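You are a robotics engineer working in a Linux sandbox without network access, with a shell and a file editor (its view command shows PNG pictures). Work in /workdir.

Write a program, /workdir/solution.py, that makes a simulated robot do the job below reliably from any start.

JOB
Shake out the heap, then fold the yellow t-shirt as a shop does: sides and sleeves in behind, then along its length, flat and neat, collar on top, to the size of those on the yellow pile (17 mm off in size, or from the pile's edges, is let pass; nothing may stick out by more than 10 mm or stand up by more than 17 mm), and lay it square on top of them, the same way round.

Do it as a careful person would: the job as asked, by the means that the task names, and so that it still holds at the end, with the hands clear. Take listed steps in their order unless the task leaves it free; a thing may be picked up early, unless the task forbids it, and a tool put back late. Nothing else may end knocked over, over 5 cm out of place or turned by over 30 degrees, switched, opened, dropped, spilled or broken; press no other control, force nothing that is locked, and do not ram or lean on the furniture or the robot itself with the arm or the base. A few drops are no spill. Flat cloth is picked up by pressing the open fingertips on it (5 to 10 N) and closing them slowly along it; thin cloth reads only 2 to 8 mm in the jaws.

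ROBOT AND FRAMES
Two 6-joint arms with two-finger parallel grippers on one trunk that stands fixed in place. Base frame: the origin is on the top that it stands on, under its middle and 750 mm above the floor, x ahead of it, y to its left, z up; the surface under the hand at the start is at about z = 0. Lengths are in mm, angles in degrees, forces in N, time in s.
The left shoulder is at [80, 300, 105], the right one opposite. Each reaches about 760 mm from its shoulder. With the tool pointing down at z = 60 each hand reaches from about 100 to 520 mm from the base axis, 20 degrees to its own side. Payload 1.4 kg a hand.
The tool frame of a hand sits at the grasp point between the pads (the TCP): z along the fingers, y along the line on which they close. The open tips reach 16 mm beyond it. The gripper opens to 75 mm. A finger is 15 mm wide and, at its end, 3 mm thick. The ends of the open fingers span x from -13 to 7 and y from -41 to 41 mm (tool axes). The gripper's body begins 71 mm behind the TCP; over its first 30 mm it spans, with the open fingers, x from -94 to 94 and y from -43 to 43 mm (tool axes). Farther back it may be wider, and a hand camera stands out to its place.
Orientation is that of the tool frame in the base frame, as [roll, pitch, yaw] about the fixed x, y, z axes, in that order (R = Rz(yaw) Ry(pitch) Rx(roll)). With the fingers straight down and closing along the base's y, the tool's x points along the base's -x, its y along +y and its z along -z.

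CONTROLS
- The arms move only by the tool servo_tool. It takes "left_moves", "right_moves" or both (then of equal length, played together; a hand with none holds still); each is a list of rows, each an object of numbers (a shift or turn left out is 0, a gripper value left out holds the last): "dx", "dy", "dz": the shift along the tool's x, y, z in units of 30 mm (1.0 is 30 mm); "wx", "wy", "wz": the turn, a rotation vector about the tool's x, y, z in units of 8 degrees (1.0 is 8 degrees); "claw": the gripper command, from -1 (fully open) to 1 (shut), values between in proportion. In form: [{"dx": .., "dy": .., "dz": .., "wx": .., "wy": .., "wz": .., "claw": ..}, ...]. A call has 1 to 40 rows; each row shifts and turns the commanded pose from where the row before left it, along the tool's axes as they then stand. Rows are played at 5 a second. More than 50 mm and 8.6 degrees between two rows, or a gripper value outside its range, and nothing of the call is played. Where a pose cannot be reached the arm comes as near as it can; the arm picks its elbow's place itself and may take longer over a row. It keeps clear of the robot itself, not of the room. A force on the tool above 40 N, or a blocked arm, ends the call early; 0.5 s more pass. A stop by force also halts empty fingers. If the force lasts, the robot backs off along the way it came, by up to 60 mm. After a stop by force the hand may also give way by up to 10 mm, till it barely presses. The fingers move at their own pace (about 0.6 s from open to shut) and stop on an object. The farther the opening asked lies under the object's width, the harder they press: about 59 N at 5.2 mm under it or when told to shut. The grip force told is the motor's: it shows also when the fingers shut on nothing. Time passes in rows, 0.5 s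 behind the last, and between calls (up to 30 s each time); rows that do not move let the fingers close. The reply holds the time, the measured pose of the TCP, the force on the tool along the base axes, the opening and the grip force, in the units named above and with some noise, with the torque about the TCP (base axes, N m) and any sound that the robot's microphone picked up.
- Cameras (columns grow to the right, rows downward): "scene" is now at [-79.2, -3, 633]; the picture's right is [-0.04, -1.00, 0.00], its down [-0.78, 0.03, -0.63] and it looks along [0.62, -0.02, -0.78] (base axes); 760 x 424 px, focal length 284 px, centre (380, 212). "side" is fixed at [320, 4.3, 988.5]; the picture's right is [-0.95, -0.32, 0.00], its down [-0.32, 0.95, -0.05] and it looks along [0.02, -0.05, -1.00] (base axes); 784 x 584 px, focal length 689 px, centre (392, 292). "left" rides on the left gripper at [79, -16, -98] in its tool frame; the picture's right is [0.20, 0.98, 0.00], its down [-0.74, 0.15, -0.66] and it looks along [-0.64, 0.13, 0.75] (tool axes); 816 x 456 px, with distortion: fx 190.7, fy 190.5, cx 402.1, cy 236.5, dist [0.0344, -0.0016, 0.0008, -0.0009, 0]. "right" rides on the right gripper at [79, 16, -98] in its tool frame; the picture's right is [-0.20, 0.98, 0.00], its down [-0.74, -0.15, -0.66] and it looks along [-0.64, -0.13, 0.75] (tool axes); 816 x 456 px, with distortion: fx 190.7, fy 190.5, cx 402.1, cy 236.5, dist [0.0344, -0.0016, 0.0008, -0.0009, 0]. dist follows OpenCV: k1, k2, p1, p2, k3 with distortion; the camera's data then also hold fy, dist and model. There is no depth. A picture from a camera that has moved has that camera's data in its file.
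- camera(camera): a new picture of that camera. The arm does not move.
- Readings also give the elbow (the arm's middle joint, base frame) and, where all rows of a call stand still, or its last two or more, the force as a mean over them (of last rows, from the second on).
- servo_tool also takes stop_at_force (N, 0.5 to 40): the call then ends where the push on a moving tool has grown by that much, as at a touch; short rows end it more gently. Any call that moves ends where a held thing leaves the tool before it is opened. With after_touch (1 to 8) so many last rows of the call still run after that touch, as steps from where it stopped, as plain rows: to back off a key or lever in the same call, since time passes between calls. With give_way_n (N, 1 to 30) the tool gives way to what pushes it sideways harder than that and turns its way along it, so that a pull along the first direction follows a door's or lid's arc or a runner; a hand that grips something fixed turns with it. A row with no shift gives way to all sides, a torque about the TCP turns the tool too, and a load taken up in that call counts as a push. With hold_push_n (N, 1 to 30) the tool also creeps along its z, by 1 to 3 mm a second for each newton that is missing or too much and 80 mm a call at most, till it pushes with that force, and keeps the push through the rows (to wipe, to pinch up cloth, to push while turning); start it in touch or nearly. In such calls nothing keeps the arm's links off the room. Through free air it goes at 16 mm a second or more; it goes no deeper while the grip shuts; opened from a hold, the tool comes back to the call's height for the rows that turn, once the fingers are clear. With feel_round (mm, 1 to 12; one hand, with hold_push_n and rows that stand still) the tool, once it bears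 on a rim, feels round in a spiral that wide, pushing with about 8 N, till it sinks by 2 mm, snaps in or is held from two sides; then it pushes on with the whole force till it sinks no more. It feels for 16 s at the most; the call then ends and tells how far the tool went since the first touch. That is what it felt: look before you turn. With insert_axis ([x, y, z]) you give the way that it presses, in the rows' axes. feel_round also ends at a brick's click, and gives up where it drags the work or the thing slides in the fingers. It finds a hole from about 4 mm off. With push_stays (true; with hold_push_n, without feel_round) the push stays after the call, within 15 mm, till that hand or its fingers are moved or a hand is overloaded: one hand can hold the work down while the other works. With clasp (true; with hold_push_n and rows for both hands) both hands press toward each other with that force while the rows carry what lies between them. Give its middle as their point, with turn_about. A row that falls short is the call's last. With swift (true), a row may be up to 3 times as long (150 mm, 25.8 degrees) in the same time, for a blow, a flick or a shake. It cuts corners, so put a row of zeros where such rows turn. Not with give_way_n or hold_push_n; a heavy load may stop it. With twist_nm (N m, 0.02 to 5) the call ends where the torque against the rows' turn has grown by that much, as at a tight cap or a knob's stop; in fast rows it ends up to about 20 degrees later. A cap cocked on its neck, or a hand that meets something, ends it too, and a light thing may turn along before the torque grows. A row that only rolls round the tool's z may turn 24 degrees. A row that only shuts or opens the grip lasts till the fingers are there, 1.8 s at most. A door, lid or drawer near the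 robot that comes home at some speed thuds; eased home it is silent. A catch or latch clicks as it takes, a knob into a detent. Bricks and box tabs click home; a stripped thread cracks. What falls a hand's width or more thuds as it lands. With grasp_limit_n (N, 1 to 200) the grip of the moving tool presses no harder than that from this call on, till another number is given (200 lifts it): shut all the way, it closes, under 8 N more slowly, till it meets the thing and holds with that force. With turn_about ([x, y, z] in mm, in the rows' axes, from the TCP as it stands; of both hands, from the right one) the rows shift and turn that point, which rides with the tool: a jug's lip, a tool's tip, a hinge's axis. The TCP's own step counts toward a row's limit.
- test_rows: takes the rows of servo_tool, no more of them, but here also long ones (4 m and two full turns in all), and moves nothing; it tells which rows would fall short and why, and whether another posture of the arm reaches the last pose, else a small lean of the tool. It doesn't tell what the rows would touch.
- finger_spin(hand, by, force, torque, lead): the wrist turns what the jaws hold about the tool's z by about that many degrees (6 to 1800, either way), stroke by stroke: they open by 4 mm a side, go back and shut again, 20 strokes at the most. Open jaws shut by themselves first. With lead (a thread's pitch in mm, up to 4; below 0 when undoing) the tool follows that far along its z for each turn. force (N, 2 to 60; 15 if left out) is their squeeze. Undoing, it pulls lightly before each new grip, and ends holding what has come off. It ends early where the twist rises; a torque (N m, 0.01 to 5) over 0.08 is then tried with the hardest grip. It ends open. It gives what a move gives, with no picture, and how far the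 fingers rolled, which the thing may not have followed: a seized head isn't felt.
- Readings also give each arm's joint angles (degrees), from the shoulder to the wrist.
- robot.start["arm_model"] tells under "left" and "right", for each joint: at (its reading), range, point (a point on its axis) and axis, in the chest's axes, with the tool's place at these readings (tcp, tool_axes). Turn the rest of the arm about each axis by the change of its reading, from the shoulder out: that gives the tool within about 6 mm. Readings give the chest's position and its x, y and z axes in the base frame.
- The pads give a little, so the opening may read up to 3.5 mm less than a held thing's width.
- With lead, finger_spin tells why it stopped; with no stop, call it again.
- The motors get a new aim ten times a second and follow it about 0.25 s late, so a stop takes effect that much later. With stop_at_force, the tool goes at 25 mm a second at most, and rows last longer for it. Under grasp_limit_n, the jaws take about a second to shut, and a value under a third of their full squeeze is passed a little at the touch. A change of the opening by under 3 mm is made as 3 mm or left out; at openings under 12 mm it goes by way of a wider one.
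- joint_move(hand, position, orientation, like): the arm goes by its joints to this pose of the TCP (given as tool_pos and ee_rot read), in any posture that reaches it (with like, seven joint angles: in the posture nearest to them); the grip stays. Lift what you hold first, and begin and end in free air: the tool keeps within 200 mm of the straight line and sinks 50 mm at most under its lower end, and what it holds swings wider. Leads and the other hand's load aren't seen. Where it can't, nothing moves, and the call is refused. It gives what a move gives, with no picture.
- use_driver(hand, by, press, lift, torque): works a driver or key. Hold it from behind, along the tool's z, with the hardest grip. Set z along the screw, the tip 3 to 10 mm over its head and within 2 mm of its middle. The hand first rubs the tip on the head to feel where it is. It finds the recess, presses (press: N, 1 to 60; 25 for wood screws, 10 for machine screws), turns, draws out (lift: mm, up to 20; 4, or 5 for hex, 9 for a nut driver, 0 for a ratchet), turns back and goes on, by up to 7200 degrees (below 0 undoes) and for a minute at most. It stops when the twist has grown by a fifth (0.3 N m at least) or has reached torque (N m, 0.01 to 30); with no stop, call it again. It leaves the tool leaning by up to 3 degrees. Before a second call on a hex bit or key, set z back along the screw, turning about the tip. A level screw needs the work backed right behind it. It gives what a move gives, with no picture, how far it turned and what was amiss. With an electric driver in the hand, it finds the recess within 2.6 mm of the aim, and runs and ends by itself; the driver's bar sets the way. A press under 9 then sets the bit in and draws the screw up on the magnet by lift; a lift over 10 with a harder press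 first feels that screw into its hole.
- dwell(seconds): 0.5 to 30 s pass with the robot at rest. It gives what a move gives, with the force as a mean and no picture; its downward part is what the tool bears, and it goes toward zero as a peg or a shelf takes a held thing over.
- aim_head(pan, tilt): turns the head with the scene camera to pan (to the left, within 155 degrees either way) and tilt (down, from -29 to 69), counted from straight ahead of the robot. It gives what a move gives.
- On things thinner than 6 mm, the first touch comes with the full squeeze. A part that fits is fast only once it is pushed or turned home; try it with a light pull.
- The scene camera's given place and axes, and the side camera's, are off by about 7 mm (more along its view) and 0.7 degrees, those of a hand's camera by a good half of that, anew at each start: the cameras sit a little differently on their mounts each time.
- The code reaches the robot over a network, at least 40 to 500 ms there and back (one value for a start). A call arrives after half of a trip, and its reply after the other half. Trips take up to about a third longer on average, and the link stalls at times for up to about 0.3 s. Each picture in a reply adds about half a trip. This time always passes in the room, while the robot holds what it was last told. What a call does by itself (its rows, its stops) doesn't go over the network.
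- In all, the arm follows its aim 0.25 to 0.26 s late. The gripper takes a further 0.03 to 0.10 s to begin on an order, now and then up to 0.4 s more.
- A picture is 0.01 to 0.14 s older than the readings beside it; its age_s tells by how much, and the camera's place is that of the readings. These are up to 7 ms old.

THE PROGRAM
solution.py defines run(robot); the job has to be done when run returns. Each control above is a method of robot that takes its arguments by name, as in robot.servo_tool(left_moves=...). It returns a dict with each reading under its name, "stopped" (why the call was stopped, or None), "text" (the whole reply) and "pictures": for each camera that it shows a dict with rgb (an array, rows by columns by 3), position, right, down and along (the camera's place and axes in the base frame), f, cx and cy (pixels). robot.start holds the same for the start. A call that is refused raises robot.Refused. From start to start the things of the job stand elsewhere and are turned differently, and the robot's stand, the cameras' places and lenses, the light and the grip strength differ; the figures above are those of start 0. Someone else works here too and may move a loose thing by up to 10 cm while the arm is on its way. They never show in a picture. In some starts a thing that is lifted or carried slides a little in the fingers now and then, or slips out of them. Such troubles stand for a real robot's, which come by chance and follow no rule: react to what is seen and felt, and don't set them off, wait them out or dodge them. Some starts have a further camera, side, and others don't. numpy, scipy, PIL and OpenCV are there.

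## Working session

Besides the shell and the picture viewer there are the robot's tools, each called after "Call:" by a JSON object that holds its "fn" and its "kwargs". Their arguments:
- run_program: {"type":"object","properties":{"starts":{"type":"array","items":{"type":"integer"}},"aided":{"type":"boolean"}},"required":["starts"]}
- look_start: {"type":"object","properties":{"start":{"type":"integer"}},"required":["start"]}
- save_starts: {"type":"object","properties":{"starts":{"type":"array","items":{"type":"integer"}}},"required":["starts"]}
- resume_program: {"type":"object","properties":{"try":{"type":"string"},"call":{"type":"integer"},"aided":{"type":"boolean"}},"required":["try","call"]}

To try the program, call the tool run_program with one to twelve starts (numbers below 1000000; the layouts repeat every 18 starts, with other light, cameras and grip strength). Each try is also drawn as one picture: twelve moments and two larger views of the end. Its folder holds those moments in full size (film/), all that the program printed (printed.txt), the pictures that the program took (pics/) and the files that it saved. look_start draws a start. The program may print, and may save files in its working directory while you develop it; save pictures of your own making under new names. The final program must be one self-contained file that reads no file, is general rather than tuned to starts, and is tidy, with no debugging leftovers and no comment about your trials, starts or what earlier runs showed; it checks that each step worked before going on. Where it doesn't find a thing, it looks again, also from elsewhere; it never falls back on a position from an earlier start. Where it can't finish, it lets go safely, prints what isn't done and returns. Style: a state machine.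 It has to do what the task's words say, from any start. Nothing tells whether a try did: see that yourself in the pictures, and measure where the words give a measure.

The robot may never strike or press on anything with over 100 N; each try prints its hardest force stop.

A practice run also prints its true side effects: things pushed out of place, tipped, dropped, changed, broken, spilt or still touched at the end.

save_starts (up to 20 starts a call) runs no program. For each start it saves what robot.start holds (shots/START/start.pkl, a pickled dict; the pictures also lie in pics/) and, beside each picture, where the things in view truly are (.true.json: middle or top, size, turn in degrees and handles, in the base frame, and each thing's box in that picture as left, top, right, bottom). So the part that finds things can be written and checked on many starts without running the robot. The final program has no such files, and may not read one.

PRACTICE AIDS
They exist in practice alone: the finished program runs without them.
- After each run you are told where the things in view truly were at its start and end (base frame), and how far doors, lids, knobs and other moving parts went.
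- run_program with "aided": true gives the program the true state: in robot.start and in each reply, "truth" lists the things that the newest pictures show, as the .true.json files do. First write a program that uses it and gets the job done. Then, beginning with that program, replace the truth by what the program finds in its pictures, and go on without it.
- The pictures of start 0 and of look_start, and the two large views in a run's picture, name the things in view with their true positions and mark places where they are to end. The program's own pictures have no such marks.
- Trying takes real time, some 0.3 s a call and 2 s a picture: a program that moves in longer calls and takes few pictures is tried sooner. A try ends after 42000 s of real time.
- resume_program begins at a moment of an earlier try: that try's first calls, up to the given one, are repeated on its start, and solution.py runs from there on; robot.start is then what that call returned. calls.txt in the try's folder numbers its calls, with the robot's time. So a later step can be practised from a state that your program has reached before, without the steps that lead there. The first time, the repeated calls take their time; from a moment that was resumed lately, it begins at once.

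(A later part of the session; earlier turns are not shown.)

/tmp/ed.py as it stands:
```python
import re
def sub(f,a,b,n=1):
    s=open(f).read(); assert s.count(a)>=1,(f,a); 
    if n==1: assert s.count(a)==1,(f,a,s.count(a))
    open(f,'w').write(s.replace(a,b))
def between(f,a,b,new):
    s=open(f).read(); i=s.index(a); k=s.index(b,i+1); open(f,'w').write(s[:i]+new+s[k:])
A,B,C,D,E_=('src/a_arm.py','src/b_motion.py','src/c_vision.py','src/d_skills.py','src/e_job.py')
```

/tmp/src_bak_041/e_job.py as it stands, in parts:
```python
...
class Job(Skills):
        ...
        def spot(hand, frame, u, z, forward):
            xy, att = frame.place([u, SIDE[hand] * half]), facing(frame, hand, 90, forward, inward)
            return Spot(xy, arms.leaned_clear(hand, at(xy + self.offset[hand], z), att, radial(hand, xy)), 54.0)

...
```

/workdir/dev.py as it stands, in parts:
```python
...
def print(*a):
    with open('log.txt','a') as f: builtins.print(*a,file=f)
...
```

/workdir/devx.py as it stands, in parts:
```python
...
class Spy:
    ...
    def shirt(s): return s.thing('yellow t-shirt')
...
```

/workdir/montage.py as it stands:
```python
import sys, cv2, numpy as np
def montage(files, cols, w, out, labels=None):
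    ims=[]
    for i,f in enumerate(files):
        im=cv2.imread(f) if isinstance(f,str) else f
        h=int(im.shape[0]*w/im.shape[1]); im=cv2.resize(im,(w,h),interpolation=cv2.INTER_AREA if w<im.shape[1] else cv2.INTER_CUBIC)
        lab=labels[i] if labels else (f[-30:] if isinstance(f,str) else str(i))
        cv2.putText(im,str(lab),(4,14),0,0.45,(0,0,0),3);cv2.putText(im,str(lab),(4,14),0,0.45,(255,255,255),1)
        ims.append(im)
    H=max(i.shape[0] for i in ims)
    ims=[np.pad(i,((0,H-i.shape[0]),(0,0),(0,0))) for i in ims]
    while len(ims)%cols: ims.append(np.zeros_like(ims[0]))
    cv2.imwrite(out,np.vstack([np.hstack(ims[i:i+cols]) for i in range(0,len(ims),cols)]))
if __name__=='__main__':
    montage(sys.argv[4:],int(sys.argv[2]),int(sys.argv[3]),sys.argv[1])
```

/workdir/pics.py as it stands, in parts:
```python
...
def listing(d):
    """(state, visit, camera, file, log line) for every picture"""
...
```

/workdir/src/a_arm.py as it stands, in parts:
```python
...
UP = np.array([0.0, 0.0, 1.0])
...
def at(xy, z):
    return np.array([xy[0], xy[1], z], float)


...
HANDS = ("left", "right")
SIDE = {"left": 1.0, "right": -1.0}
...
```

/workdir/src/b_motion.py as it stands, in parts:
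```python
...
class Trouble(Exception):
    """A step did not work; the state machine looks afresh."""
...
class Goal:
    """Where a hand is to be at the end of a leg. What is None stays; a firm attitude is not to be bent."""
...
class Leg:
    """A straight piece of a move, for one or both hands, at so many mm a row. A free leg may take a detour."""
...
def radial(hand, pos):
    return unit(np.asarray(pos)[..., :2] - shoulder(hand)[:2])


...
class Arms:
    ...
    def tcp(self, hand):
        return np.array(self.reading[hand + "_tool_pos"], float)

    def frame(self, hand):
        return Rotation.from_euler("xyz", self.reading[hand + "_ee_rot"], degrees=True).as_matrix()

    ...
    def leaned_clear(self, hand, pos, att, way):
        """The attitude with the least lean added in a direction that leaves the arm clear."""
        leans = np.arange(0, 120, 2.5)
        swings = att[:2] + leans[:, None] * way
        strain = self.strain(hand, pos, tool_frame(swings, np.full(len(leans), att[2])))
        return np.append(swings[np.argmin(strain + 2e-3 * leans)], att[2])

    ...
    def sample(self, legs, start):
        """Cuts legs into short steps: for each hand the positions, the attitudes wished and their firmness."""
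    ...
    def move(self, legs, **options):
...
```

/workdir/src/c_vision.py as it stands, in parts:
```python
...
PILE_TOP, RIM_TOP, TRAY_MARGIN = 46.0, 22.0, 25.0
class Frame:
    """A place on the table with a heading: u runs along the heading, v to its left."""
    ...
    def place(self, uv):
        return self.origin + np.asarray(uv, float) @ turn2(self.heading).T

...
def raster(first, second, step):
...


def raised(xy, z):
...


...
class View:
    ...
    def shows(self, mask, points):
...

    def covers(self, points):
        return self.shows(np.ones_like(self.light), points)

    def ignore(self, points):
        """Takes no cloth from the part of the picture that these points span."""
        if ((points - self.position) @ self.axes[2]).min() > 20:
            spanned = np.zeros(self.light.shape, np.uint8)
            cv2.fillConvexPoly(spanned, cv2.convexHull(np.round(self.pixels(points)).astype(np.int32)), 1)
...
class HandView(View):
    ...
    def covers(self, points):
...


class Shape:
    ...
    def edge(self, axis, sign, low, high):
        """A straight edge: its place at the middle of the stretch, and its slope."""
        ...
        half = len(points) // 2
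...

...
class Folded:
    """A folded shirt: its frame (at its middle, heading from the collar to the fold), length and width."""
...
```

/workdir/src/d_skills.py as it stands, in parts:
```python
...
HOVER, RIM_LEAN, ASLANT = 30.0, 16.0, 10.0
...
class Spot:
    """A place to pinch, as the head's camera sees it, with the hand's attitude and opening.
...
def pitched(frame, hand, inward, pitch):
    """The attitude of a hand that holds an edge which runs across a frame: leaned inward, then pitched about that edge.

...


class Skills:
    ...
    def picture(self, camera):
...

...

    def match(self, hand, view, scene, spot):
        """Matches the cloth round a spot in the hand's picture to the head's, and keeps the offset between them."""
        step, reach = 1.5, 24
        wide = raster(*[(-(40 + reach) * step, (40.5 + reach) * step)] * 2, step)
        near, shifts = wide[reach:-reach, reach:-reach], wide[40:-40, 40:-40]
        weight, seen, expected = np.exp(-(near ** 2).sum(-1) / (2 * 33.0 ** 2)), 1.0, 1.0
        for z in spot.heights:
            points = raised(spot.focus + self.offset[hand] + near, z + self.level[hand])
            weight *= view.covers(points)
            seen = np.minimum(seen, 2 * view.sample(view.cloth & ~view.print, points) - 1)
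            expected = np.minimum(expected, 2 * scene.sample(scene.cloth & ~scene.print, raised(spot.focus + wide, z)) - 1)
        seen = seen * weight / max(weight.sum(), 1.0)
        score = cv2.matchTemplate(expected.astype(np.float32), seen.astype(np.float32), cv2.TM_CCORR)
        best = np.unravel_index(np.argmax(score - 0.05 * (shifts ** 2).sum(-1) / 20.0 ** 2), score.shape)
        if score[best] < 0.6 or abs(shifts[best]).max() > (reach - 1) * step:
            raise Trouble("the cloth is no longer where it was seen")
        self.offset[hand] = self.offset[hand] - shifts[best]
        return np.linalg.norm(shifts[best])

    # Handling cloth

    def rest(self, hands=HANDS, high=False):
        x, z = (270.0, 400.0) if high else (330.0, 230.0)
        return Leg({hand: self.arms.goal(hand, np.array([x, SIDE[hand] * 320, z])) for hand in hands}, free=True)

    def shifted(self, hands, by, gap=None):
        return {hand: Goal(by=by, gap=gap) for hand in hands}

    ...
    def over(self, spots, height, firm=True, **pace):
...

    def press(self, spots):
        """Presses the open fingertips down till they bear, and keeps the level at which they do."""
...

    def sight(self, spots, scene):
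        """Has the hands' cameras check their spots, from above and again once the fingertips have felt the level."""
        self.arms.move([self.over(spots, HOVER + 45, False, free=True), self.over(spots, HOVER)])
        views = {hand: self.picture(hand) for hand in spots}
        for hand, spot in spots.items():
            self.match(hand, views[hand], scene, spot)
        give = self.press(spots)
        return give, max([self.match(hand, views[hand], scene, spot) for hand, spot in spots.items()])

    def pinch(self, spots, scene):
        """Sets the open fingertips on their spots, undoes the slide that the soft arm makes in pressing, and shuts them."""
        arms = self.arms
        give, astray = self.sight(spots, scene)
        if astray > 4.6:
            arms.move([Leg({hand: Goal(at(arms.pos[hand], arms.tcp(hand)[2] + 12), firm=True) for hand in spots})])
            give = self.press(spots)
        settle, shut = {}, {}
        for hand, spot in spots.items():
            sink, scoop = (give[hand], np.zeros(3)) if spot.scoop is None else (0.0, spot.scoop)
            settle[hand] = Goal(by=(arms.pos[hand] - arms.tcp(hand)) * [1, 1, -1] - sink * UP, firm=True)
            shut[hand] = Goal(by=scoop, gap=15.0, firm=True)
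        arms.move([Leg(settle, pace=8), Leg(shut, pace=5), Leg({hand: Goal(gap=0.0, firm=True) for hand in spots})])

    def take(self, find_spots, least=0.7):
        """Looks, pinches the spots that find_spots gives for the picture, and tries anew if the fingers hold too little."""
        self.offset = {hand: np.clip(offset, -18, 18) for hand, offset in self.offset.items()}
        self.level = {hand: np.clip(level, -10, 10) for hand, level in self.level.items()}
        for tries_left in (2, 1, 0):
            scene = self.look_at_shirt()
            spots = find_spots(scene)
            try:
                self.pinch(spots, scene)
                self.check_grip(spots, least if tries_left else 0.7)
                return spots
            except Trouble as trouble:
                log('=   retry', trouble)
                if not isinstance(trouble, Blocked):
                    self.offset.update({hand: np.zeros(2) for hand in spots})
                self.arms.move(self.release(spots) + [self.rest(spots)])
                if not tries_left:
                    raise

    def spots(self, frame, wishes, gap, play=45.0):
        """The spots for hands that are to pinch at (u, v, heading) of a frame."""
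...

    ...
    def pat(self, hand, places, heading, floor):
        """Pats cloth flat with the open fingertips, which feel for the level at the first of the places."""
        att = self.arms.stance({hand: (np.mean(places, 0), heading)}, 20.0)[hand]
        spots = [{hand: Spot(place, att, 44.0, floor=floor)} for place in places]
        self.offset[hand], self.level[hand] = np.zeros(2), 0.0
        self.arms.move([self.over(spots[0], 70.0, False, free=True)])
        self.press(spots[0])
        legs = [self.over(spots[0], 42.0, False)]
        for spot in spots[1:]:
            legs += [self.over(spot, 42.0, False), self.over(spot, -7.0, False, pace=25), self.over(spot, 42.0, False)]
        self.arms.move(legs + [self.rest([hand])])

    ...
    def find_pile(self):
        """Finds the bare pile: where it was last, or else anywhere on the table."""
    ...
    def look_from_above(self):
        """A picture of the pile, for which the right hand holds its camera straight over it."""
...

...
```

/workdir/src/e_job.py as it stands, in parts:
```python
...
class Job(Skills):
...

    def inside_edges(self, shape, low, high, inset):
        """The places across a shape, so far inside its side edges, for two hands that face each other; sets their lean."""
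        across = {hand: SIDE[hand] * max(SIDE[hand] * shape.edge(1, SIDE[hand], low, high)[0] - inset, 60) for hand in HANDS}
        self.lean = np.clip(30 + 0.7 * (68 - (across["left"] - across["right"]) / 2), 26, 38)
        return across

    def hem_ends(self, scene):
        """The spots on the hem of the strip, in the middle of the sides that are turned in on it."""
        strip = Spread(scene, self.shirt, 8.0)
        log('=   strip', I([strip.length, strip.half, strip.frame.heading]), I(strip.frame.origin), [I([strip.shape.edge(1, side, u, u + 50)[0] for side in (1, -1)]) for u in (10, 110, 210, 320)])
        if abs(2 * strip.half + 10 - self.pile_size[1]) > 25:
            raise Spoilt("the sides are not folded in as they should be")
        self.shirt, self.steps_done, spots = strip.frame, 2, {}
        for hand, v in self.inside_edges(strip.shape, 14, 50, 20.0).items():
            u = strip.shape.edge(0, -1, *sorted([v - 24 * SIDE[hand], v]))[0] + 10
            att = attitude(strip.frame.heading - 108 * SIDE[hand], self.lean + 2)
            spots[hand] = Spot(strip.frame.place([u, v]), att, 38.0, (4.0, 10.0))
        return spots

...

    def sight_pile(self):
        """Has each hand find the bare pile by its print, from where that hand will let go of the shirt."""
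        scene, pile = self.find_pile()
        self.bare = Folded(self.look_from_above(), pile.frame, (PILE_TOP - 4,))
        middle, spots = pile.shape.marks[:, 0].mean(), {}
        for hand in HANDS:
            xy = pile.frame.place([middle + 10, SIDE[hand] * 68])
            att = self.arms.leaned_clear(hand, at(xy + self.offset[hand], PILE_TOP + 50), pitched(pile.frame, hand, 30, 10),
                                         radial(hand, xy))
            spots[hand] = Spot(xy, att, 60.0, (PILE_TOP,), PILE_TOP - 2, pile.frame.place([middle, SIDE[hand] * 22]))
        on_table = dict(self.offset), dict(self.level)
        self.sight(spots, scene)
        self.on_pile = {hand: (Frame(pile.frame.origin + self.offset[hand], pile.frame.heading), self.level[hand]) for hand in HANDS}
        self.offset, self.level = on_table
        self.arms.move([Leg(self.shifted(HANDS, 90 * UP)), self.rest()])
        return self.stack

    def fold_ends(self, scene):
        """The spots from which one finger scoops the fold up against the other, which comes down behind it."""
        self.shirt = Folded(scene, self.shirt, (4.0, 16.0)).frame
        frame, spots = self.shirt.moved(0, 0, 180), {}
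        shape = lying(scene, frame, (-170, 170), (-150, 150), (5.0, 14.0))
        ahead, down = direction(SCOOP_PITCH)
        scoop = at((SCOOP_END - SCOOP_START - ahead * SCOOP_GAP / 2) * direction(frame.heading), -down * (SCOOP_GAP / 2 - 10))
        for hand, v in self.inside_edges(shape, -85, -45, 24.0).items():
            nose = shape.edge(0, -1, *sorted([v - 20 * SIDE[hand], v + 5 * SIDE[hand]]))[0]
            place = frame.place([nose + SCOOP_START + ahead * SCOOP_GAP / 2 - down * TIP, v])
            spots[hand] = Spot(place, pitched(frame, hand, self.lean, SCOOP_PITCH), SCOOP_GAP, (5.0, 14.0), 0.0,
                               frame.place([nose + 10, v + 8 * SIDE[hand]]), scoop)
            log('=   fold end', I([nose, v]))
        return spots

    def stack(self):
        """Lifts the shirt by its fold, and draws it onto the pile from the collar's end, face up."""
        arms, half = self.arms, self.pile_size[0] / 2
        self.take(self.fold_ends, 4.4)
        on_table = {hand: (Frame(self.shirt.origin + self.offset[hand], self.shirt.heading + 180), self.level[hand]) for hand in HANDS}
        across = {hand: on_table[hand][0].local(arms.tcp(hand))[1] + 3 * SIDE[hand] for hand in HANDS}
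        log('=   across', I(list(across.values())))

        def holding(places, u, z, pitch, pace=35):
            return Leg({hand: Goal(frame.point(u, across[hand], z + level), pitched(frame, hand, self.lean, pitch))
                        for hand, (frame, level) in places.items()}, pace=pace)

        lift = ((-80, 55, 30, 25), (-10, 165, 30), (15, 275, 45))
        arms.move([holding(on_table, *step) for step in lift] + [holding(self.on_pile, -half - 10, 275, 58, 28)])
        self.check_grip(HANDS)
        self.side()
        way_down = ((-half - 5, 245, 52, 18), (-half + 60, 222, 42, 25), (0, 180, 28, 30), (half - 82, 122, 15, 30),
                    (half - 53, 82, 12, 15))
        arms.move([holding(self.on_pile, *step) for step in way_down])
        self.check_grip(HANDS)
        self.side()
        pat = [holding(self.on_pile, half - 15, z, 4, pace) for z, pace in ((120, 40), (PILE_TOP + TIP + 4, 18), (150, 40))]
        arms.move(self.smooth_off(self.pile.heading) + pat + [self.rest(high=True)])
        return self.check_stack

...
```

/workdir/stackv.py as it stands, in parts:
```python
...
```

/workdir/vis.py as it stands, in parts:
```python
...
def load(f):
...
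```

```bash
cd /workdir && cp -r src /tmp/src_bak_062a && python - <<'EOF'
exec(open('/tmp/ed.py').read())
sub(E_,'''    def inside_edges(self, shape, low, high, inset):
        """The places across a shape, so far inside its side edges, for two hands that face each other; sets their lean."""
        across = {hand: SIDE[hand] * max(SIDE[hand] * shape.edge(1, SIDE[hand], low, high)[0] - inset, 60) for hand in HANDS}
        self.lean = np.clip(30 + 0.7 * (68 - (across["left"] - across["right"]) / 2), 26, 38)
        return across
''','''    def inside_edges(self, shape, low, high, inset, most_lean):
        """The places across a shape, so far inside its side edges, for two hands that face each other; sets their lean."""
        across = {hand: side * max(side * shape.edge(1, side, low, high)[0] - inset, 60) for hand, side in SIDE.items()}
        apart = across["left"] - across["right"] + min(self.offset["left"][1] - self.offset["right"][1], 0)
        self.lean = np.clip(30 + 0.7 * (68 - apart / 2), 26, most_lean)
        return across
''')
sub(E_,'self.inside_edges(strip.shape, 14, 50, 20.0)','self.inside_edges(strip.shape, 14, 50, 20.0, 42.0)')
sub(E_,'self.inside_edges(shape, -85, -45, 24.0)','self.inside_edges(shape, -85, -45, 24.0, 32.0)')
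between(D,'    def match(self, hand, view, scene, spot):','    # Handling cloth','''    def match(self, hand, view, scene, spot):
        """Matches the cloth round a spot in the hand's picture to the head's, and keeps the offset between them."""
        step, reach = 1.5, 24
        wide = raster(*[(-(40 + reach) * step, (40.5 + reach) * step)] * 2, step)
        near, shifts = wide[reach:-reach, reach:-reach], wide[40:-40, 40:-40]
        weight, seen, expected = np.exp(-(near ** 2).sum(-1) / (2 * 33.0 ** 2)), 1.0, 1.0
        for z in spot.heights:
            points = raised(spot.focus + self.offset[hand] + near, z + self.level[hand])
            weight *= view.covers(points)
            seen = np.minimum(seen, view.plainness(points))
            expected = np.minimum(expected, scene.plainness(raised(spot.focus + wide, z)))
        seen = seen * weight / max(weight.sum(), 1.0)
        score = cv2.matchTemplate(expected.astype(np.float32), seen.astype(np.float32), cv2.TM_CCORR)
        best = np.unravel_index(np.argmax(score - 0.05 * (shifts ** 2).sum(-1) / 20.0 ** 2), score.shape)
        if score[best] < 0.6 or abs(shifts[best]).max() > (reach - 1) * step:
            raise Trouble("the cloth is no longer where it was seen")
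        self.offset[hand] = self.offset[hand] - shifts[best]
        return np.linalg.norm(shifts[best])

    def match_all(self, views, scene, spots):
        return max([self.match(hand, views[hand], scene, spot) for hand, spot in spots.items()])

''')
sub(C,'''    def covers(self, points):
        return self.shows(np.ones_like(self.light), points)
''','''    def covers(self, points):
        return self.shows(np.ones_like(self.light), points)

    def plainness(self, points):
        """1 where cloth without a print shows, -1 elsewhere."""
        return 2 * self.sample(self.cloth & ~self.print, points) - 1
''')
between(D,'    def sight(self, spots, scene):','            arms.move([Leg({hand: Goal(at(arms.pos[hand], arms.tcp(hand)[2] + 12)','''    def hover(self, spots):
        """Brings the hands over their spots; returns the pictures of their cameras."""
        self.arms.move([self.over(spots, HOVER + 45, False, free=True), self.over(spots, HOVER)])
        return {hand: self.picture(hand) for hand in spots}

    def pinch(self, spots, scene):
        """Sets the open fingertips on their spots, undoes the slide that the soft arm makes in pressing, and shuts them."""
        arms, views = self.arms, self.hover(spots)
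        self.match_all(views, scene, spots)
        give = self.press(spots)
        if self.match_all(views, scene, spots) > 4.6:
''')
sub(E_,'''            xy = pile.frame.place([middle + 10, SIDE[hand] * 68])
            att = self.arms.leaned_clear(hand, at(xy + self.offset[hand], PILE_TOP + 50), pitched(pile.frame, hand, 30, 10),
                                         radial(hand, xy))
''','''            xy = pile.frame.place([middle + 10, SIDE[hand] * 62])
            att = self.arms.leaned_clear(hand, at(xy + self.offset[hand], PILE_TOP + 50), pitched(pile.frame, hand, 32, 10),
                                         radial(hand, xy))
''')
sub(E_,'''        on_table = dict(self.offset), dict(self.level)
        self.sight(spots, scene)
''','''        views = self.hover(spots)
        self.press(spots)
        self.match_all(views, scene, spots)
''')
sub(E_,'''        middle, spots = pile.shape.marks[:, 0].mean(), {}
''','''        middle, spots = pile.shape.marks[:, 0].mean(), {}
        self.forget_offsets()
''')
sub(E_,'''        self.offset, self.level = on_table
''','')
sub(D,'''        self.offset = {hand: np.clip(offset, -18, 18) for hand, offset in self.offset.items()}
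        self.level = {hand: np.clip(level, -10, 10) for hand, level in self.level.items()}
        for tries_left''','''        self.temper_offsets()
        for tries_left''')
sub(E_,'self.forget_offsets()','self.temper_offsets()')
sub(D,'''    def match_all(self''','''    def temper_offsets(self):
        """Offsets change from place to place; of those found last, only a moderate part is kept."""
        self.offset = {hand: np.clip(offset, -18, 18) for hand, offset in self.offset.items()}
        self.level = {hand: np.clip(level, -10, 10) for hand, level in self.level.items()}

    def match_all(self''')
EOF
grep -h "match" runs/061_start16[3467]/log.txt runs/055_start1{46,55,53}/log.txt | head -0; for d in runs/061_start* runs/055_start*; do if grep -q "= sight_pile" $d/log.txt; then echo $d; awk '/^= fold_length/{p=1} /^= check_stack/{p=0} p&&(/match/||/^= /)' $d/log.txt | cut -c1-150 | head -32; fi; done
```

```text
runs/061_start163
= fold_length t=218.8 #100
=   strip [390, 94, 1] [140, -12] [[91, -94], [96, -96], [94, -95], [90, -94]]
    match left [151, 59] offset [-4, 8] level 5 moved 6
    match right [147, -86] offset [-9, 4] level -1 moved 16
    match left [151, 59] offset [-6, 4] level 1 moved 3
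    match right [147, -86] offset [-10, 3] level -1 moved 2
=   corners [[352, 96], [351, -87]] across [68, -69]
=   corners [[353, 99], [350, -85]] across [68, -69]
= flatten t=249.9 #116
= check_folded t=269.0 #122
=   bundle [214, 195, 176] [403, -3] misfit [-9, 12] bulge 4
= fetch_tray t=269.0 #124
= fetch_tray t=288.2 #134
= sight_pile t=292.1 #137
    match left [441, -164] offset [4, 22] level 1 moved 21
    match right [448, -299] offset [-2, 4] level -1 moved 5
    match left [441, -164] offset [10, 18] level -5 moved 8
    match right [448, -299] offset [0, 12] level -7 moved 8
= stack t=313.2 #147
=   fold end [-103, 75]
=   fold end [-105, -73]
    match left [308, 79] offset [-6, 8] level 1 moved 3
    match right [294, -68] offset [-6, 12] level -1 moved 13
    match left [308, 79] offset [-4, 4] level -2 moved 3
    match right [294, -68] offset [-6, 12] level -1 moved 0
=   across [80, -74]
runs/061_start164
= fold_length t=185.7 #103
=   strip [407, 86, 6] [127, -14] [[85, -82], [86, -86], [88, -90], [85, -98]]
    match left [131, 53] offset [3, 14] level 1 moved 2
    match right [142, -74] offset [-8, 10] level -0 moved 8
    match left [131, 53] offset [2, 8] level -4 moved 6
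    match right [142, -74] offset [-6, 9] level 1 moved 2
=   corners [[361, 94], [346, -96]] across [65, -59]
=   corners [[357, 94], [350, -95]] across [65, -59]
= flatten t=218.2 #122
= check_folded t=235.8 #128
=   bundle [210, 181, 184] [387, 9] misfit [-10, 3] bulge 5
= fetch_tray t=235.8 #130
= fetch_tray t=250.5 #140
= sight_pile t=253.9 #143
    match left [442, -154] offset [6, 33] level -4 moved 26
    match right [444, -290] offset [6, 3] level 2 moved 7
    match left [442, -154] offset [9, 27] level -9 moved 7
    match right [444, -290] offset [9, 10] level -5 moved 8
= stack t=269.9 #152
=   fold end [-105, 66]
=   fold end [-104, -68]
    match left [282, 65] offset [0, 16] level -4 moved 9
    match right [295, -67] offset [-4, 10] level 2 moved 11
    match left [282, 65] offset [2, 12] level -7 moved 5
    match right [295, -67] offset [-4, 15] level -2 moved 4
=   retry a move ended short of its goal
=   fold end [-105, 65]
=   fold end [-103, -68]
    match left [282, 66] offset [2, 10] level -7 moved 11
    match right [294, -67] offset [-3, 14] level -2 moved 14
    match left [282, 66] offset [2, 10] level -7 moved 0
    match right [294, -67] offset [-4, 15] level -2 moved 2
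runs/061_start167
= fold_length t=274.2 #128
=   strip [398, 92, -3] [130, -1] [[89, -89], [91, -93], [94, -91], [93, -89]]
    match left [145, 68] offset [-15, -12] level 10 moved 8
    match right [133, -70] offset [-6, 4] level -0 moved 13
    match left [145, 68] offset [-15, -12] level 9 moved 0
    match right [133, -70] offset [-6, 2] level 2 moved 3
=   corners [[362, 94], [364, -95]] across [64, -61]
=   corners [[363, 103], [364, -93]] across [64, -61]
= flatten t=307.6 #144
= check_folded t=326.0 #150
=   bundle [208, 185, 178] [392, -13] misfit [-13, 0] bulge 3
= fetch_tray t=326.0 #152
= fetch_tray t=343.5 #162
= sight_pile t=347.1 #165
= TROUBLE Trouble the cloth is no longer where it was seen | line ['sight', 'match', 'match']
= sight_pile t=369.0 #176
= TROUBLE Trouble the cloth is no longer where it was seen | line ['sight', 'match', 'match']
= sight_pile t=389.7 #186
= TROUBLE Trouble the cloth is no longer where it was seen | line ['sight', 'match', 'match']
= STOP
= END t=401.5 real 4105
runs/055_start144
= fold_length t=195.3 #110
=   strip [407, 86, 3] [172, -10] [[91, -87], [85, -85], [83, -85], [83, -95]]
    match left [168, 70] offset [-6, -6]
    match right [175, -85] offset [-14, 24]
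=   corners [322, 89] [306, -89] across [73, -68]
= check_folded t=217.3 #122
=   bundle [210, 172, 183] [409, 8] pile [237, 195]
= fetch_tray t=217.3 #124
= fetch_tray t=231.0 #134
= sight_pile t=234.2 #137
    match left [474, -153] offset [-12, 4]
    match right [477, -308] offset [-14, 3]
= stack t=242.9 #143
=   fold end [-109, 70]
=   fold end [-103, -71]
    match left [296, 72] offset [-9, -2]
    match right [310, -69] offset [-8, 20]
=   retry no clear way for the arm
= TROUBLE Blocked no clear way for the arm | line ['take', 'pinch', 'move']
= stack t=256.3 #152
=   fold end [-110, 70]
=   fold end [-103, -70]
    match left [294, 70] offset [-8, 0]
    match right [310, -69] offset [-8, 18]
=   retry no clear way for the arm
= TROUBLE Blocked no clear way for the arm | line ['take', 'pinch', 'move']
= STOP
= END t=264.4 real 2498
runs/055_start145
= fold_length t=160.8 #81
=   strip [384, 91, 3] [151, -2] [[85, -83], [92, -91], [94, -93], [98, -93]]
    match left [152, 70] offset [3, 4]
    match right [161, -72] offset [3, 0]
=   corners [336, 97] [339, -108] across [70, -66]
= check_folded t=180.9 #93
=   bundle [233, 190, 183] [380, 2] pile [233, 193]
= fetch_tray t=180.9 #95
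= fetch_tray t=198.8 #105
= sight_pile t=202.6 #108
    match left [472, -147] offset [-3, 12]
    match right [481, -300] offset [-3, 2]
= stack t=212.9 #114
=   fold end [-113, 80]
=   fold end [-113, -80]
    match left [263, 75] offset [3, 12]
    match right [273, -84] offset [2, 0]
=   across [83, -84]
runs/055_start146
= fold_length t=235.0 #108
=   strip [379, 89, 3] [152, -2] [[83, -82], [90, -90], [95, -95], [109, -97]]
    match left [153, 69] offset [8, 9]
    match right [162, -71] offset [-4, -4]
=   corners [313, 108] [319, -110] across [68, -66]
= check_folded t=256.2 #120
=   bundle [215, 194, 187] [379, 5] pile [231, 192]
= fetch_tray t=256.2 #122
= fetch_tray t=274.4 #132
= sight_pile t=278.3 #135
= TROUBLE Trouble the cloth is no longer where it was seen | line ['sight', 'match', 'match']
= sight_pile t=293.4 #142
= TROUBLE Trouble the cloth is no longer where it was seen | line ['sight', 'match', 'match']
= sight_pile t=308.5 #149
= TROUBLE Trouble the cloth is no longer where it was seen | line ['sight', 'match', 'match']
= STOP
= END t=314.6 real 2759
runs/055_start148
= fold_length t=326.3 #177
=   strip [400, 89, -7] [133, 11] [[80, -76], [89, -93], [97, -90], [105, -87]]
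    match left [138, 79] offset [20, -6]
    match right [142, -57] offset [15, 18]
=   corners [296, 91] [297, -75] across [64, -62]
= check_folded t=344.8 #189
=   bundle [204, 185, 176] [342, -8] pile [231, 190]
= fetch_tray t=344.8 #191
= fetch_tray t=359.0 #201
= sight_pile t=362.5 #204
    match left [465, -173] offset [21, -3]
    match right [470, -325] offset [21, -10]
= stack t=372.1 #211
=   fold end [-100, 76]
=   fold end [-104, -75]
    match left [247, 75] offset [21, -4]
    match right [232, -76] offset [16, 15]
=   across [79, -80]
runs/055_start149
= fold_length t=210.8 #109
=   strip [395, 91, 4] [168, -3] [[84, -87], [93, -91], [93, -95], [77, -88]]
    match left [169, 69] offset [-4, -9]
    match right [177, -77] offset [-6, 9]
=   corners [321, 95] [318, -100] across [68, -71]
= check_folded t=231.7 #121
=   bundle [215, 194, 184] [405, 16] pile [223, 191]
= fetch_tray t=231.7 #123
= fetch_tray t=248.6 #133
= sight_pile t=252.4 #136
    match left [458, -140] offset [9, -2]
    match right [468, -292] offset [0, 2]
= stack t=262.8 #142
=   fold end [-105, 81]
=   fold end [-108, -81]
    match left [295, 87] offset [0, -2]
    match right [305, -74] offset [-4, 6]
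=   retry a move ended short of its goal
=   fold end [-102, 82]
=   fold end [-108, -82]
    match left [293, 88] offset [0, -3]
    match right [299, -76] offset [-4, 6]
=   retry a move ended short of its goal
=   fold end [-100, 82]
=   fold end [-108, -82]
    match left [290, 88] offset [0, -3]
    match right [294, -76] offset [-3, 4]
=   retry a move ended short of its goal
= TROUBLE Trouble a move ended short of its goal | line ['take', 'pinch', 'move', 'play']
= stack t=314.2 #167
=   fold end [-100, 82]
=   fold end [-109, -83]
runs/055_start150
= fold_length t=329.6 #186
=   strip [400, 91, 6] [146, -2] [[91, -85], [91, -92], [91, -94], [91, -107]]
    match left [151, 78] offset [-4, 9]
    match right [159, -75] offset [9, 9]
=   corners [313, 100] [306, -103] across [78, -69]
= check_folded t=347.4 #198
=   bundle [223, 207, 190] [372, 22] pile [231, 194]
= fetch_tray t=347.4 #200
= fetch_tray t=361.9 #210
= sight_pile t=365.8 #213
    match left [467, -150] offset [-9, 12]
    match right [472, -302] offset [0, 6]
= stack t=374.3 #219
=   fold end [-115, 84]
=   fold end [-104, -84]
    match left [244, 83] offset [-6, 10]
    match right [286, -79] offset [6, 9]
=   across [87, -86]
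runs/055_start151
= fold_length t=292.5 #155
=   strip [397, 88, -4] [160, 6] [[80, -78], [89, -90], [92, -91], [93, -111]]
    match left [168, 73] offset [6, -9]
    match right [159, -60] offset [12, 15]
=   retry a move ended short of its goal
=   strip [397, 89, -4] [157, 6] [[79, -81], [91, -91], [93, -91], [96, -111]]
    match left [168, 73] offset [6, -8]
    match right [155, -63] offset [14, 15]
=   corners [330, 113] [310, -108] across [61, -64]
= check_folded t=331.0 #174
=   bundle [217, 203, 160] [394, -9] pile [232, 192]
= fetch_tray t=331.0 #176
= fetch_tray t=348.4 #186
= sight_pile t=352.2 #189
    match left [469, -205] offset [14, -22]
    match right [469, -360] offset [9, 2]
= stack t=363.6 #196
=   fold end [-121, 77]
=   fold end [-91, -85]
    match left [305, 104] offset [10, -4]
    match right [278, -59] offset [14, 14]
=   retry a move ended short of its goal
=   fold end [-119, 79]
=   fold end [-98, -84]
    match left [301, 102] offset [10, -6]
    match right [272, -59] offset [14, 12]
=   across [83, -85]
runs/055_start152
= fold_length t=181.9 #86
=   strip [407, 89, -3] [166, 26] [[75, -80], [89, -90], [99, -92], [110, -99]]
    match left [172, 92] offset [-2, -3]
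    match right [169, -43] offset [2, -2]
=   corners [342, 115] [328, -116] across [65, -66]
= check_folded t=202.4 #98
=   bundle [236, 209, 181] [407, 10] pile [236, 197]
= fetch_tray t=202.4 #100
= fetch_tray t=219.8 #110
= sight_pile t=223.6 #113
    match left [464, -141] offset [-8, -4]
    match right [474, -298] offset [-8, -6]
= stack t=234.1 #119
=   fold end [-109, 89]
=   fold end [-114, -88]
    match left [299, 95] offset [2, 0]
    match right [296, -82] offset [-2, -4]
=   across [91, -94]
= TROUBLE Blocked no clear way for the arm | line ['move']
= stack t=256.9 #129
=   fold end [-107, 88]
=   fold end [-107, -90]
    match left [299, 98] offset [2, 0]
    match right [297, -80] offset [-3, -4]
=   retry a move ended short of its goal
=   fold end [-106, 88]
=   fold end [-109, -88]
    match left [299, 96] offset [2, 0]
    match right [296, -80] offset [-3, -4]
=   across [94, -94]
= TROUBLE Blocked no clear way for the arm | line ['move']
= stack t=289.7 #145
runs/055_start153
= fold_length t=220.1 #100
=   strip [399, 88, 2] [141, 0] [[78, -82], [89, -88], [95, -89], [98, -85]]
    match left [145, 66] offset [14, 18]
    match right [150, -69] offset [14, -36]
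=   retry the fingers hold nothing
=   strip [396, 89, 3] [145, -2] [[76, -86], [89, -89], [94, -91], [96, -87]]
    match left [154, 65] offset [10, 15]
    match right [154, -75] offset [14, -28]
=   corners [322, 117] [302, -94] across [63, -78]
= check_folded t=261.1 #119
=   bundle [235, 192, 183] [366, 17] pile [232, 192]
= fetch_tray t=261.1 #121
= fetch_tray t=279.8 #131
= sight_pile t=283.6 #134
    match left [457, -118] offset [0, 8]
    match right [471, -274] offset [-4, -4]
= stack t=295.6 #141
=   fold end [-109, 84]
=   fold end [-121, -82]
    match left [253, 91] offset [4, 10]
    match right [252, -75] offset [3, -28]
=   retry the fingers hold nothing
=   fold end [-112, 83]
=   fold end [-118, -83]
    match left [249, 90] offset [6, 14]
    match right [254, -76] offset [2, -26]
=   retry the fingers hold nothing
=   fold end [-109, 85]
=   fold end [-120, -84]
    match left [251, 92] offset [4, 12]
    match right [253, -78] offset [2, -27]
=   retry the fingers hold nothing
runs/055_start154
= fold_length t=334.8 #191
=   strip [384, 94, -2] [154, 7] [[84, -78], [94, -94], [94, -101], [99, -97]]
    match left [151, 79] offset [-2, -12]
    match right [164, -60] offset [-10, 32]
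=   retry no clear way for the arm
= TROUBLE Blocked no clear way for the arm | line ['take', 'pinch', 'move']
= fold_length t=347.0 #200
=   strip [384, 94, -2] [154, 7] [[85, -78], [94, -94], [95, -101], [99, -97]]
    match left [152, 79] offset [0, -12]
    match right [164, -60] offset [3, 28]
=   corners [254, 51] [265, -42] across [72, -62]
= check_folded t=370.1 #212
=   bundle [194, 202, 206] [377, 19] pile [234, 192]
= fetch_tray t=370.1 #214
= fetch_tray t=383.1 #224
= sight_pile t=386.3 #227
    match left [455, -174] offset [-14, -9]
    match right [467, -329] offset [-12, -6]
= stack t=395.9 #234
=   fold end [-120, 37]
=   fold end [-113, -42]
=   retry no clear way for the arm
= TROUBLE Blocked no clear way for the arm | line ['take', 'pinch', 'sight', 'move']
= stack t=403.2 #240
=   fold end [-120, 50]
=   fold end [-115, -32]
=   retry no clear way for the arm
= TROUBLE Blocked no clear way for the arm | line ['take', 'pinch', 'sight', 'move']
= STOP
= END t=405.8 real 5526
runs/055_start155
= fold_length t=223.5 #109
=   strip [442, 86, 7] [142, -30] [[77, -82], [86, -85], [91, -91], [93, -99]]
    match left [138, 36] offset [21, 27]
    match right [158, -98] offset [0, 36]
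=   corners [322, 115] [318, -89] across [62, -68]
= check_folded t=244.5 #121
=   bundle [214, 185, 195] [383, 3] pile [232, 191]
= fetch_tray t=244.5 #123
= fetch_tray t=260.9 #133
= sight_pile t=264.6 #136
= TROUBLE Trouble the cloth is no longer where it was seen | line ['sight', 'match', 'match']
= sight_pile t=279.9 #144
= TROUBLE Trouble the cloth is no longer where it was seen | line ['sight', 'match', 'match']
= sight_pile t=294.1 #151
= TROUBLE Trouble the cloth is no longer where it was seen | line ['sight', 'match', 'match']
= STOP
= END t=300.0 real 2674
```

```bash
cd /workdir && python - <<'EOF'
exec(open('/tmp/ed.py').read())
between(E_,'    def sight_pile(self):','    def fold_ends','''    def sight_pile(self):
        """Has each hand feel the bare pile's top and find its print, from where that hand will let go of the shirt."""
        scene, pile = self.find_pile()
        self.bare = Folded(self.look_from_above(), pile.frame, (PILE_TOP - 13,))
        middle, on_table = pile.shape.marks[:, 0].mean(), (self.offset, self.level)
        self.offset, self.level = dict.fromkeys(HANDS, np.zeros(2)), dict.fromkeys(HANDS, 0.0)
        for hand in HANDS[::-1]:
            xy, focus = pile.frame.place([[middle + 10, SIDE[hand] * 56], [middle, SIDE[hand] * 18]])
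            att = self.arms.leaned_clear(hand, at(xy, PILE_TOP + 50), pitched(pile.frame, hand, 30, 10), radial(hand, xy))
            spots = {hand: Spot(xy, att, 60.0, (PILE_TOP,), PILE_TOP - 2, focus)}
            views = self.hover(spots)
            self.press(spots)
            self.match_all(views, scene, spots)
            self.on_pile[hand] = Frame(pile.frame.origin + self.offset[hand], pile.frame.heading), self.level[hand]
            self.arms.move([Leg(self.shifted(spots, 90 * UP)), self.rest(spots)])
        self.offset, self.level = on_table
        return self.stack

''')
sub(D,'''        self.offset[hand], self.level[hand] = np.zeros(2), 0.0
        self.arms.move([self.over(spots[0], 70.0''','''        self.temper_offsets()
        self.arms.move([self.over(spots[0], 70.0''')
sub(E_,'(half - 53, 82, 12, 15))','(half - 57, 82, 12, 15))')
EOF
ls runs/061_start163; cat runs/061_start163/*.txt | grep -v "^ #" | grep -iv "^=\|match" | tail -30 | cut -c1-400; python - <<'EOF'
import json,glob
f=sorted(glob.glob('/workdir/shots/*/pics/*scene*.true.json'))[0]; print(f); 
for t in json.load(open(f)) if isinstance(json.load(open(f)),list) else json.load(open(f)).get('things',[]): print(t)
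EOF
```

```text
calls.txt
film
film.png
log.txt
pics
printed.txt
solution.py
162 351.6 s servo_tool
163 352.0 s camera
164 355.6 s servo_tool
165 357.3 s servo_tool
166 359.4 s servo_tool
167 361.4 s servo_tool
168 363.4 s servo_tool
169 363.8 s camera
170 375.5 s servo_tool
171 377.6 s servo_tool
172 379.1 s servo_tool
173 381.2 s servo_tool
174 383.7 s servo_tool
175 386.1 s servo_tool
176 387.4 s servo_tool
177 390.1 s servo_tool
178 392.0 s servo_tool
179 393.7 s aim_head
180 394.1 s camera
181 397.0 s servo_tool
182 397.4 s camera
183 399.3 s servo_tool
184 400.8 s servo_tool
185 403.9 s servo_tool
186 405.0 s servo_tool
187 407.1 s servo_tool
188 409.5 s servo_tool
189 411.1 s aim_head
190 411.5 s camera
check_stack: the shirt does not lie square on the pile
/workdir/shots/0/pics/000_scene.true.json
{'name': 'yellow t-shirt', 'centre': [381.0, 74.0, 33.0], 'corners': [[281.0, 60.0, 38.0], [436.0, -22.0, 3.0], [488.0, 85.0, 2.0], [403.0, 170.0, 3.0]], 'top_z': 106.0, 'own_corners': [[393.0, 96.0, 1.0], [394.0, 44.0, 2.0], [430.0, -3.0, 1.0], [323.0, 112.0, 1.0]], 'lies_open': 0.18, 'neck': [388.0, 49.0, 69.0], 'box': [310, 192, 379, 251]}
{'name': 'folded yellow t-shirt', 'centre': [365.0, -352.0, 35.0], 'size': [189.0, 229.0, 21.0], 'yaw': 111.0, 'tilt': 0, 'foot_top_z': [25.0, 46.0], 'box': [457, 182, 540, 258]}
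{'name': 'folded yellow t-shirt', 'centre': [362.0, -348.0, 14.0], 'size': [189.0, 229.0, 21.0], 'yaw': 109.0, 'tilt': 0, 'foot_top_z': [2.0, 26.0], 'box': [454, 201, 535, 262]}
{'name': 'stock tray', 'centre': [364.0, -349.0, 11.0], 'size': [230.0, 280.0, 22.0], 'yaw': 110.0, 'tilt': 0, 'foot_top_z': [0.0, 22.0], 'box': [439, 177, 540, 283]}
```

```bash
cd /workdir && cat pics.py vis.py; ls runs/061_start163/pics | tail -20
```

```text
"""pictures of a run by state: usage pics.py RUN STATE CAMERA which(last/first/all) [starts] [max]"""
import sys,glob,re,cv2,numpy as np
from montage import montage
from vis import load,top
def listing(d):
    """(state, visit, camera, file, log line) for every picture"""
    txt=open(d+'/log.txt').read()
    files={c:sorted(glob.glob(d+f'/pics/*_{c}.png')) for c in ('scene','side','left','right')}
    files={c:f[max(len(f)-txt.count('] camera '+c),0):] for c,f in files.items()}
    out=[]; state=None; visit=0
    for l in open(d+'/log.txt'):
        m=re.match(r'= (\w+) t=',l)
        if m: state=m[1]; visit+=1
        m=re.search(r'\] camera (\w+)',l)
        if m and files[m[1]]: out.append((state,visit,m[1],files[m[1]].pop(0),l))
    return out
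def dirs(run): return sorted(glob.glob(f'runs/{run}_*'),key=lambda s:int(s.split('start')[-1].split('_')[0]))
import numpy as np, cv2, json, glob
def load(f):
    p=json.load(open(f[:-4]+'.json')); p={k:(np.array(v) if isinstance(v,list) else v) for k,v in p.items()}
    p['rgb']=cv2.imread(f)[:,:,::-1].copy(); return p
def project(p,P):
    d=np.asarray(P,float)-p['position']; z=d@p['along']; z=np.where(z>1,z,np.nan)
    x=d@p['right']/z; y=d@p['down']/z
    if 'dist' in p:
        k1,k2,p1,p2,k3=p['dist']; r2=x*x+y*y; s=1+k1*r2+k2*r2*r2
        s=np.where(r2<9,s,np.nan)
        x,y=x*s+2*p1*x*y+p2*(r2+2*x*x), y*s+p1*(r2+2*y*y)+2*p2*x*y
    return np.stack([p['cx']+p['f']*x,p['cy']+p.get('fy',p['f'])*y],-1)
def top(p,x=(0,600),y=(-400,400),z=0,s=1.0,grid=True,marks=()):
    X,Y=np.meshgrid(np.arange(x[1],x[0],-s),np.arange(y[1],y[0],-s),indexing='ij')
    uv=np.nan_to_num(project(p,np.stack([X,Y,np.full_like(X,z,dtype=float)],-1)),nan=-100).astype(np.float32)
    im=cv2.remap(p['rgb'][:,:,::-1],uv[...,0],uv[...,1],cv2.INTER_CUBIC)
    if grid:
        for gx in range(int(np.ceil(x[0]/100))*100,x[1]+1,100):
            for gy in range(int(np.ceil(y[0]/100))*100,y[1]+1,100):
                cv2.drawMarker(im,(int((y[1]-gy)/s),int((x[1]-gx)/s)),(255,255,255) if gy else (255,255,0),0,7)
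    for m in marks: cv2.circle(im,(int((y[1]-m[1])/s),int((x[1]-m[0])/s)),3,(255,0,255),-1)
    return im
175_left.json
175_left.png
176_right.json
176_right.png
182_side.json
182_side.png
184_side.json
184_side.png
186_side.json
186_side.png
188_right.json
188_right.png
195_scene.json
195_scene.png
207_scene.json
207_scene.png
209_right.json
209_right.png
217_scene.json
217_scene.png
```

```bash
cd /workdir && python stackv.py 061 163 && python - <<'EOF'
import cv2
from pics import *
A=listing('runs/061_start163')
f=[e[3] for e in A if e[0]=='check_stack' and e[2]=='right'][0]
a=cv2.imread('v/a.png'); b=cv2.imread(f); print(a.shape,b.shape)
c=cv2.resize(b[60:400,230:600],None,fx=2,fy=2,interpolation=cv2.INTER_CUBIC)
g=[e[3] for e in A if e[0]=='sight_pile' and e[2]=='right'][0]
d=cv2.resize(cv2.imread(g)[60:400,230:600],None,fx=2,fy=2,interpolation=cv2.INTER_CUBIC)
import numpy as np
r=np.hstack([d,c]); out=np.zeros((a.shape[0]+r.shape[0],max(a.shape[1],r.shape[1]),3),np.uint8); out[:a.shape[0],:a.shape[1]]=a; out[a.shape[0]:,:r.shape[1]]=r; cv2.imwrite('v/a.png',out)
EOF
```

```text
(425, 1700, 3) (456, 816, 3)
```

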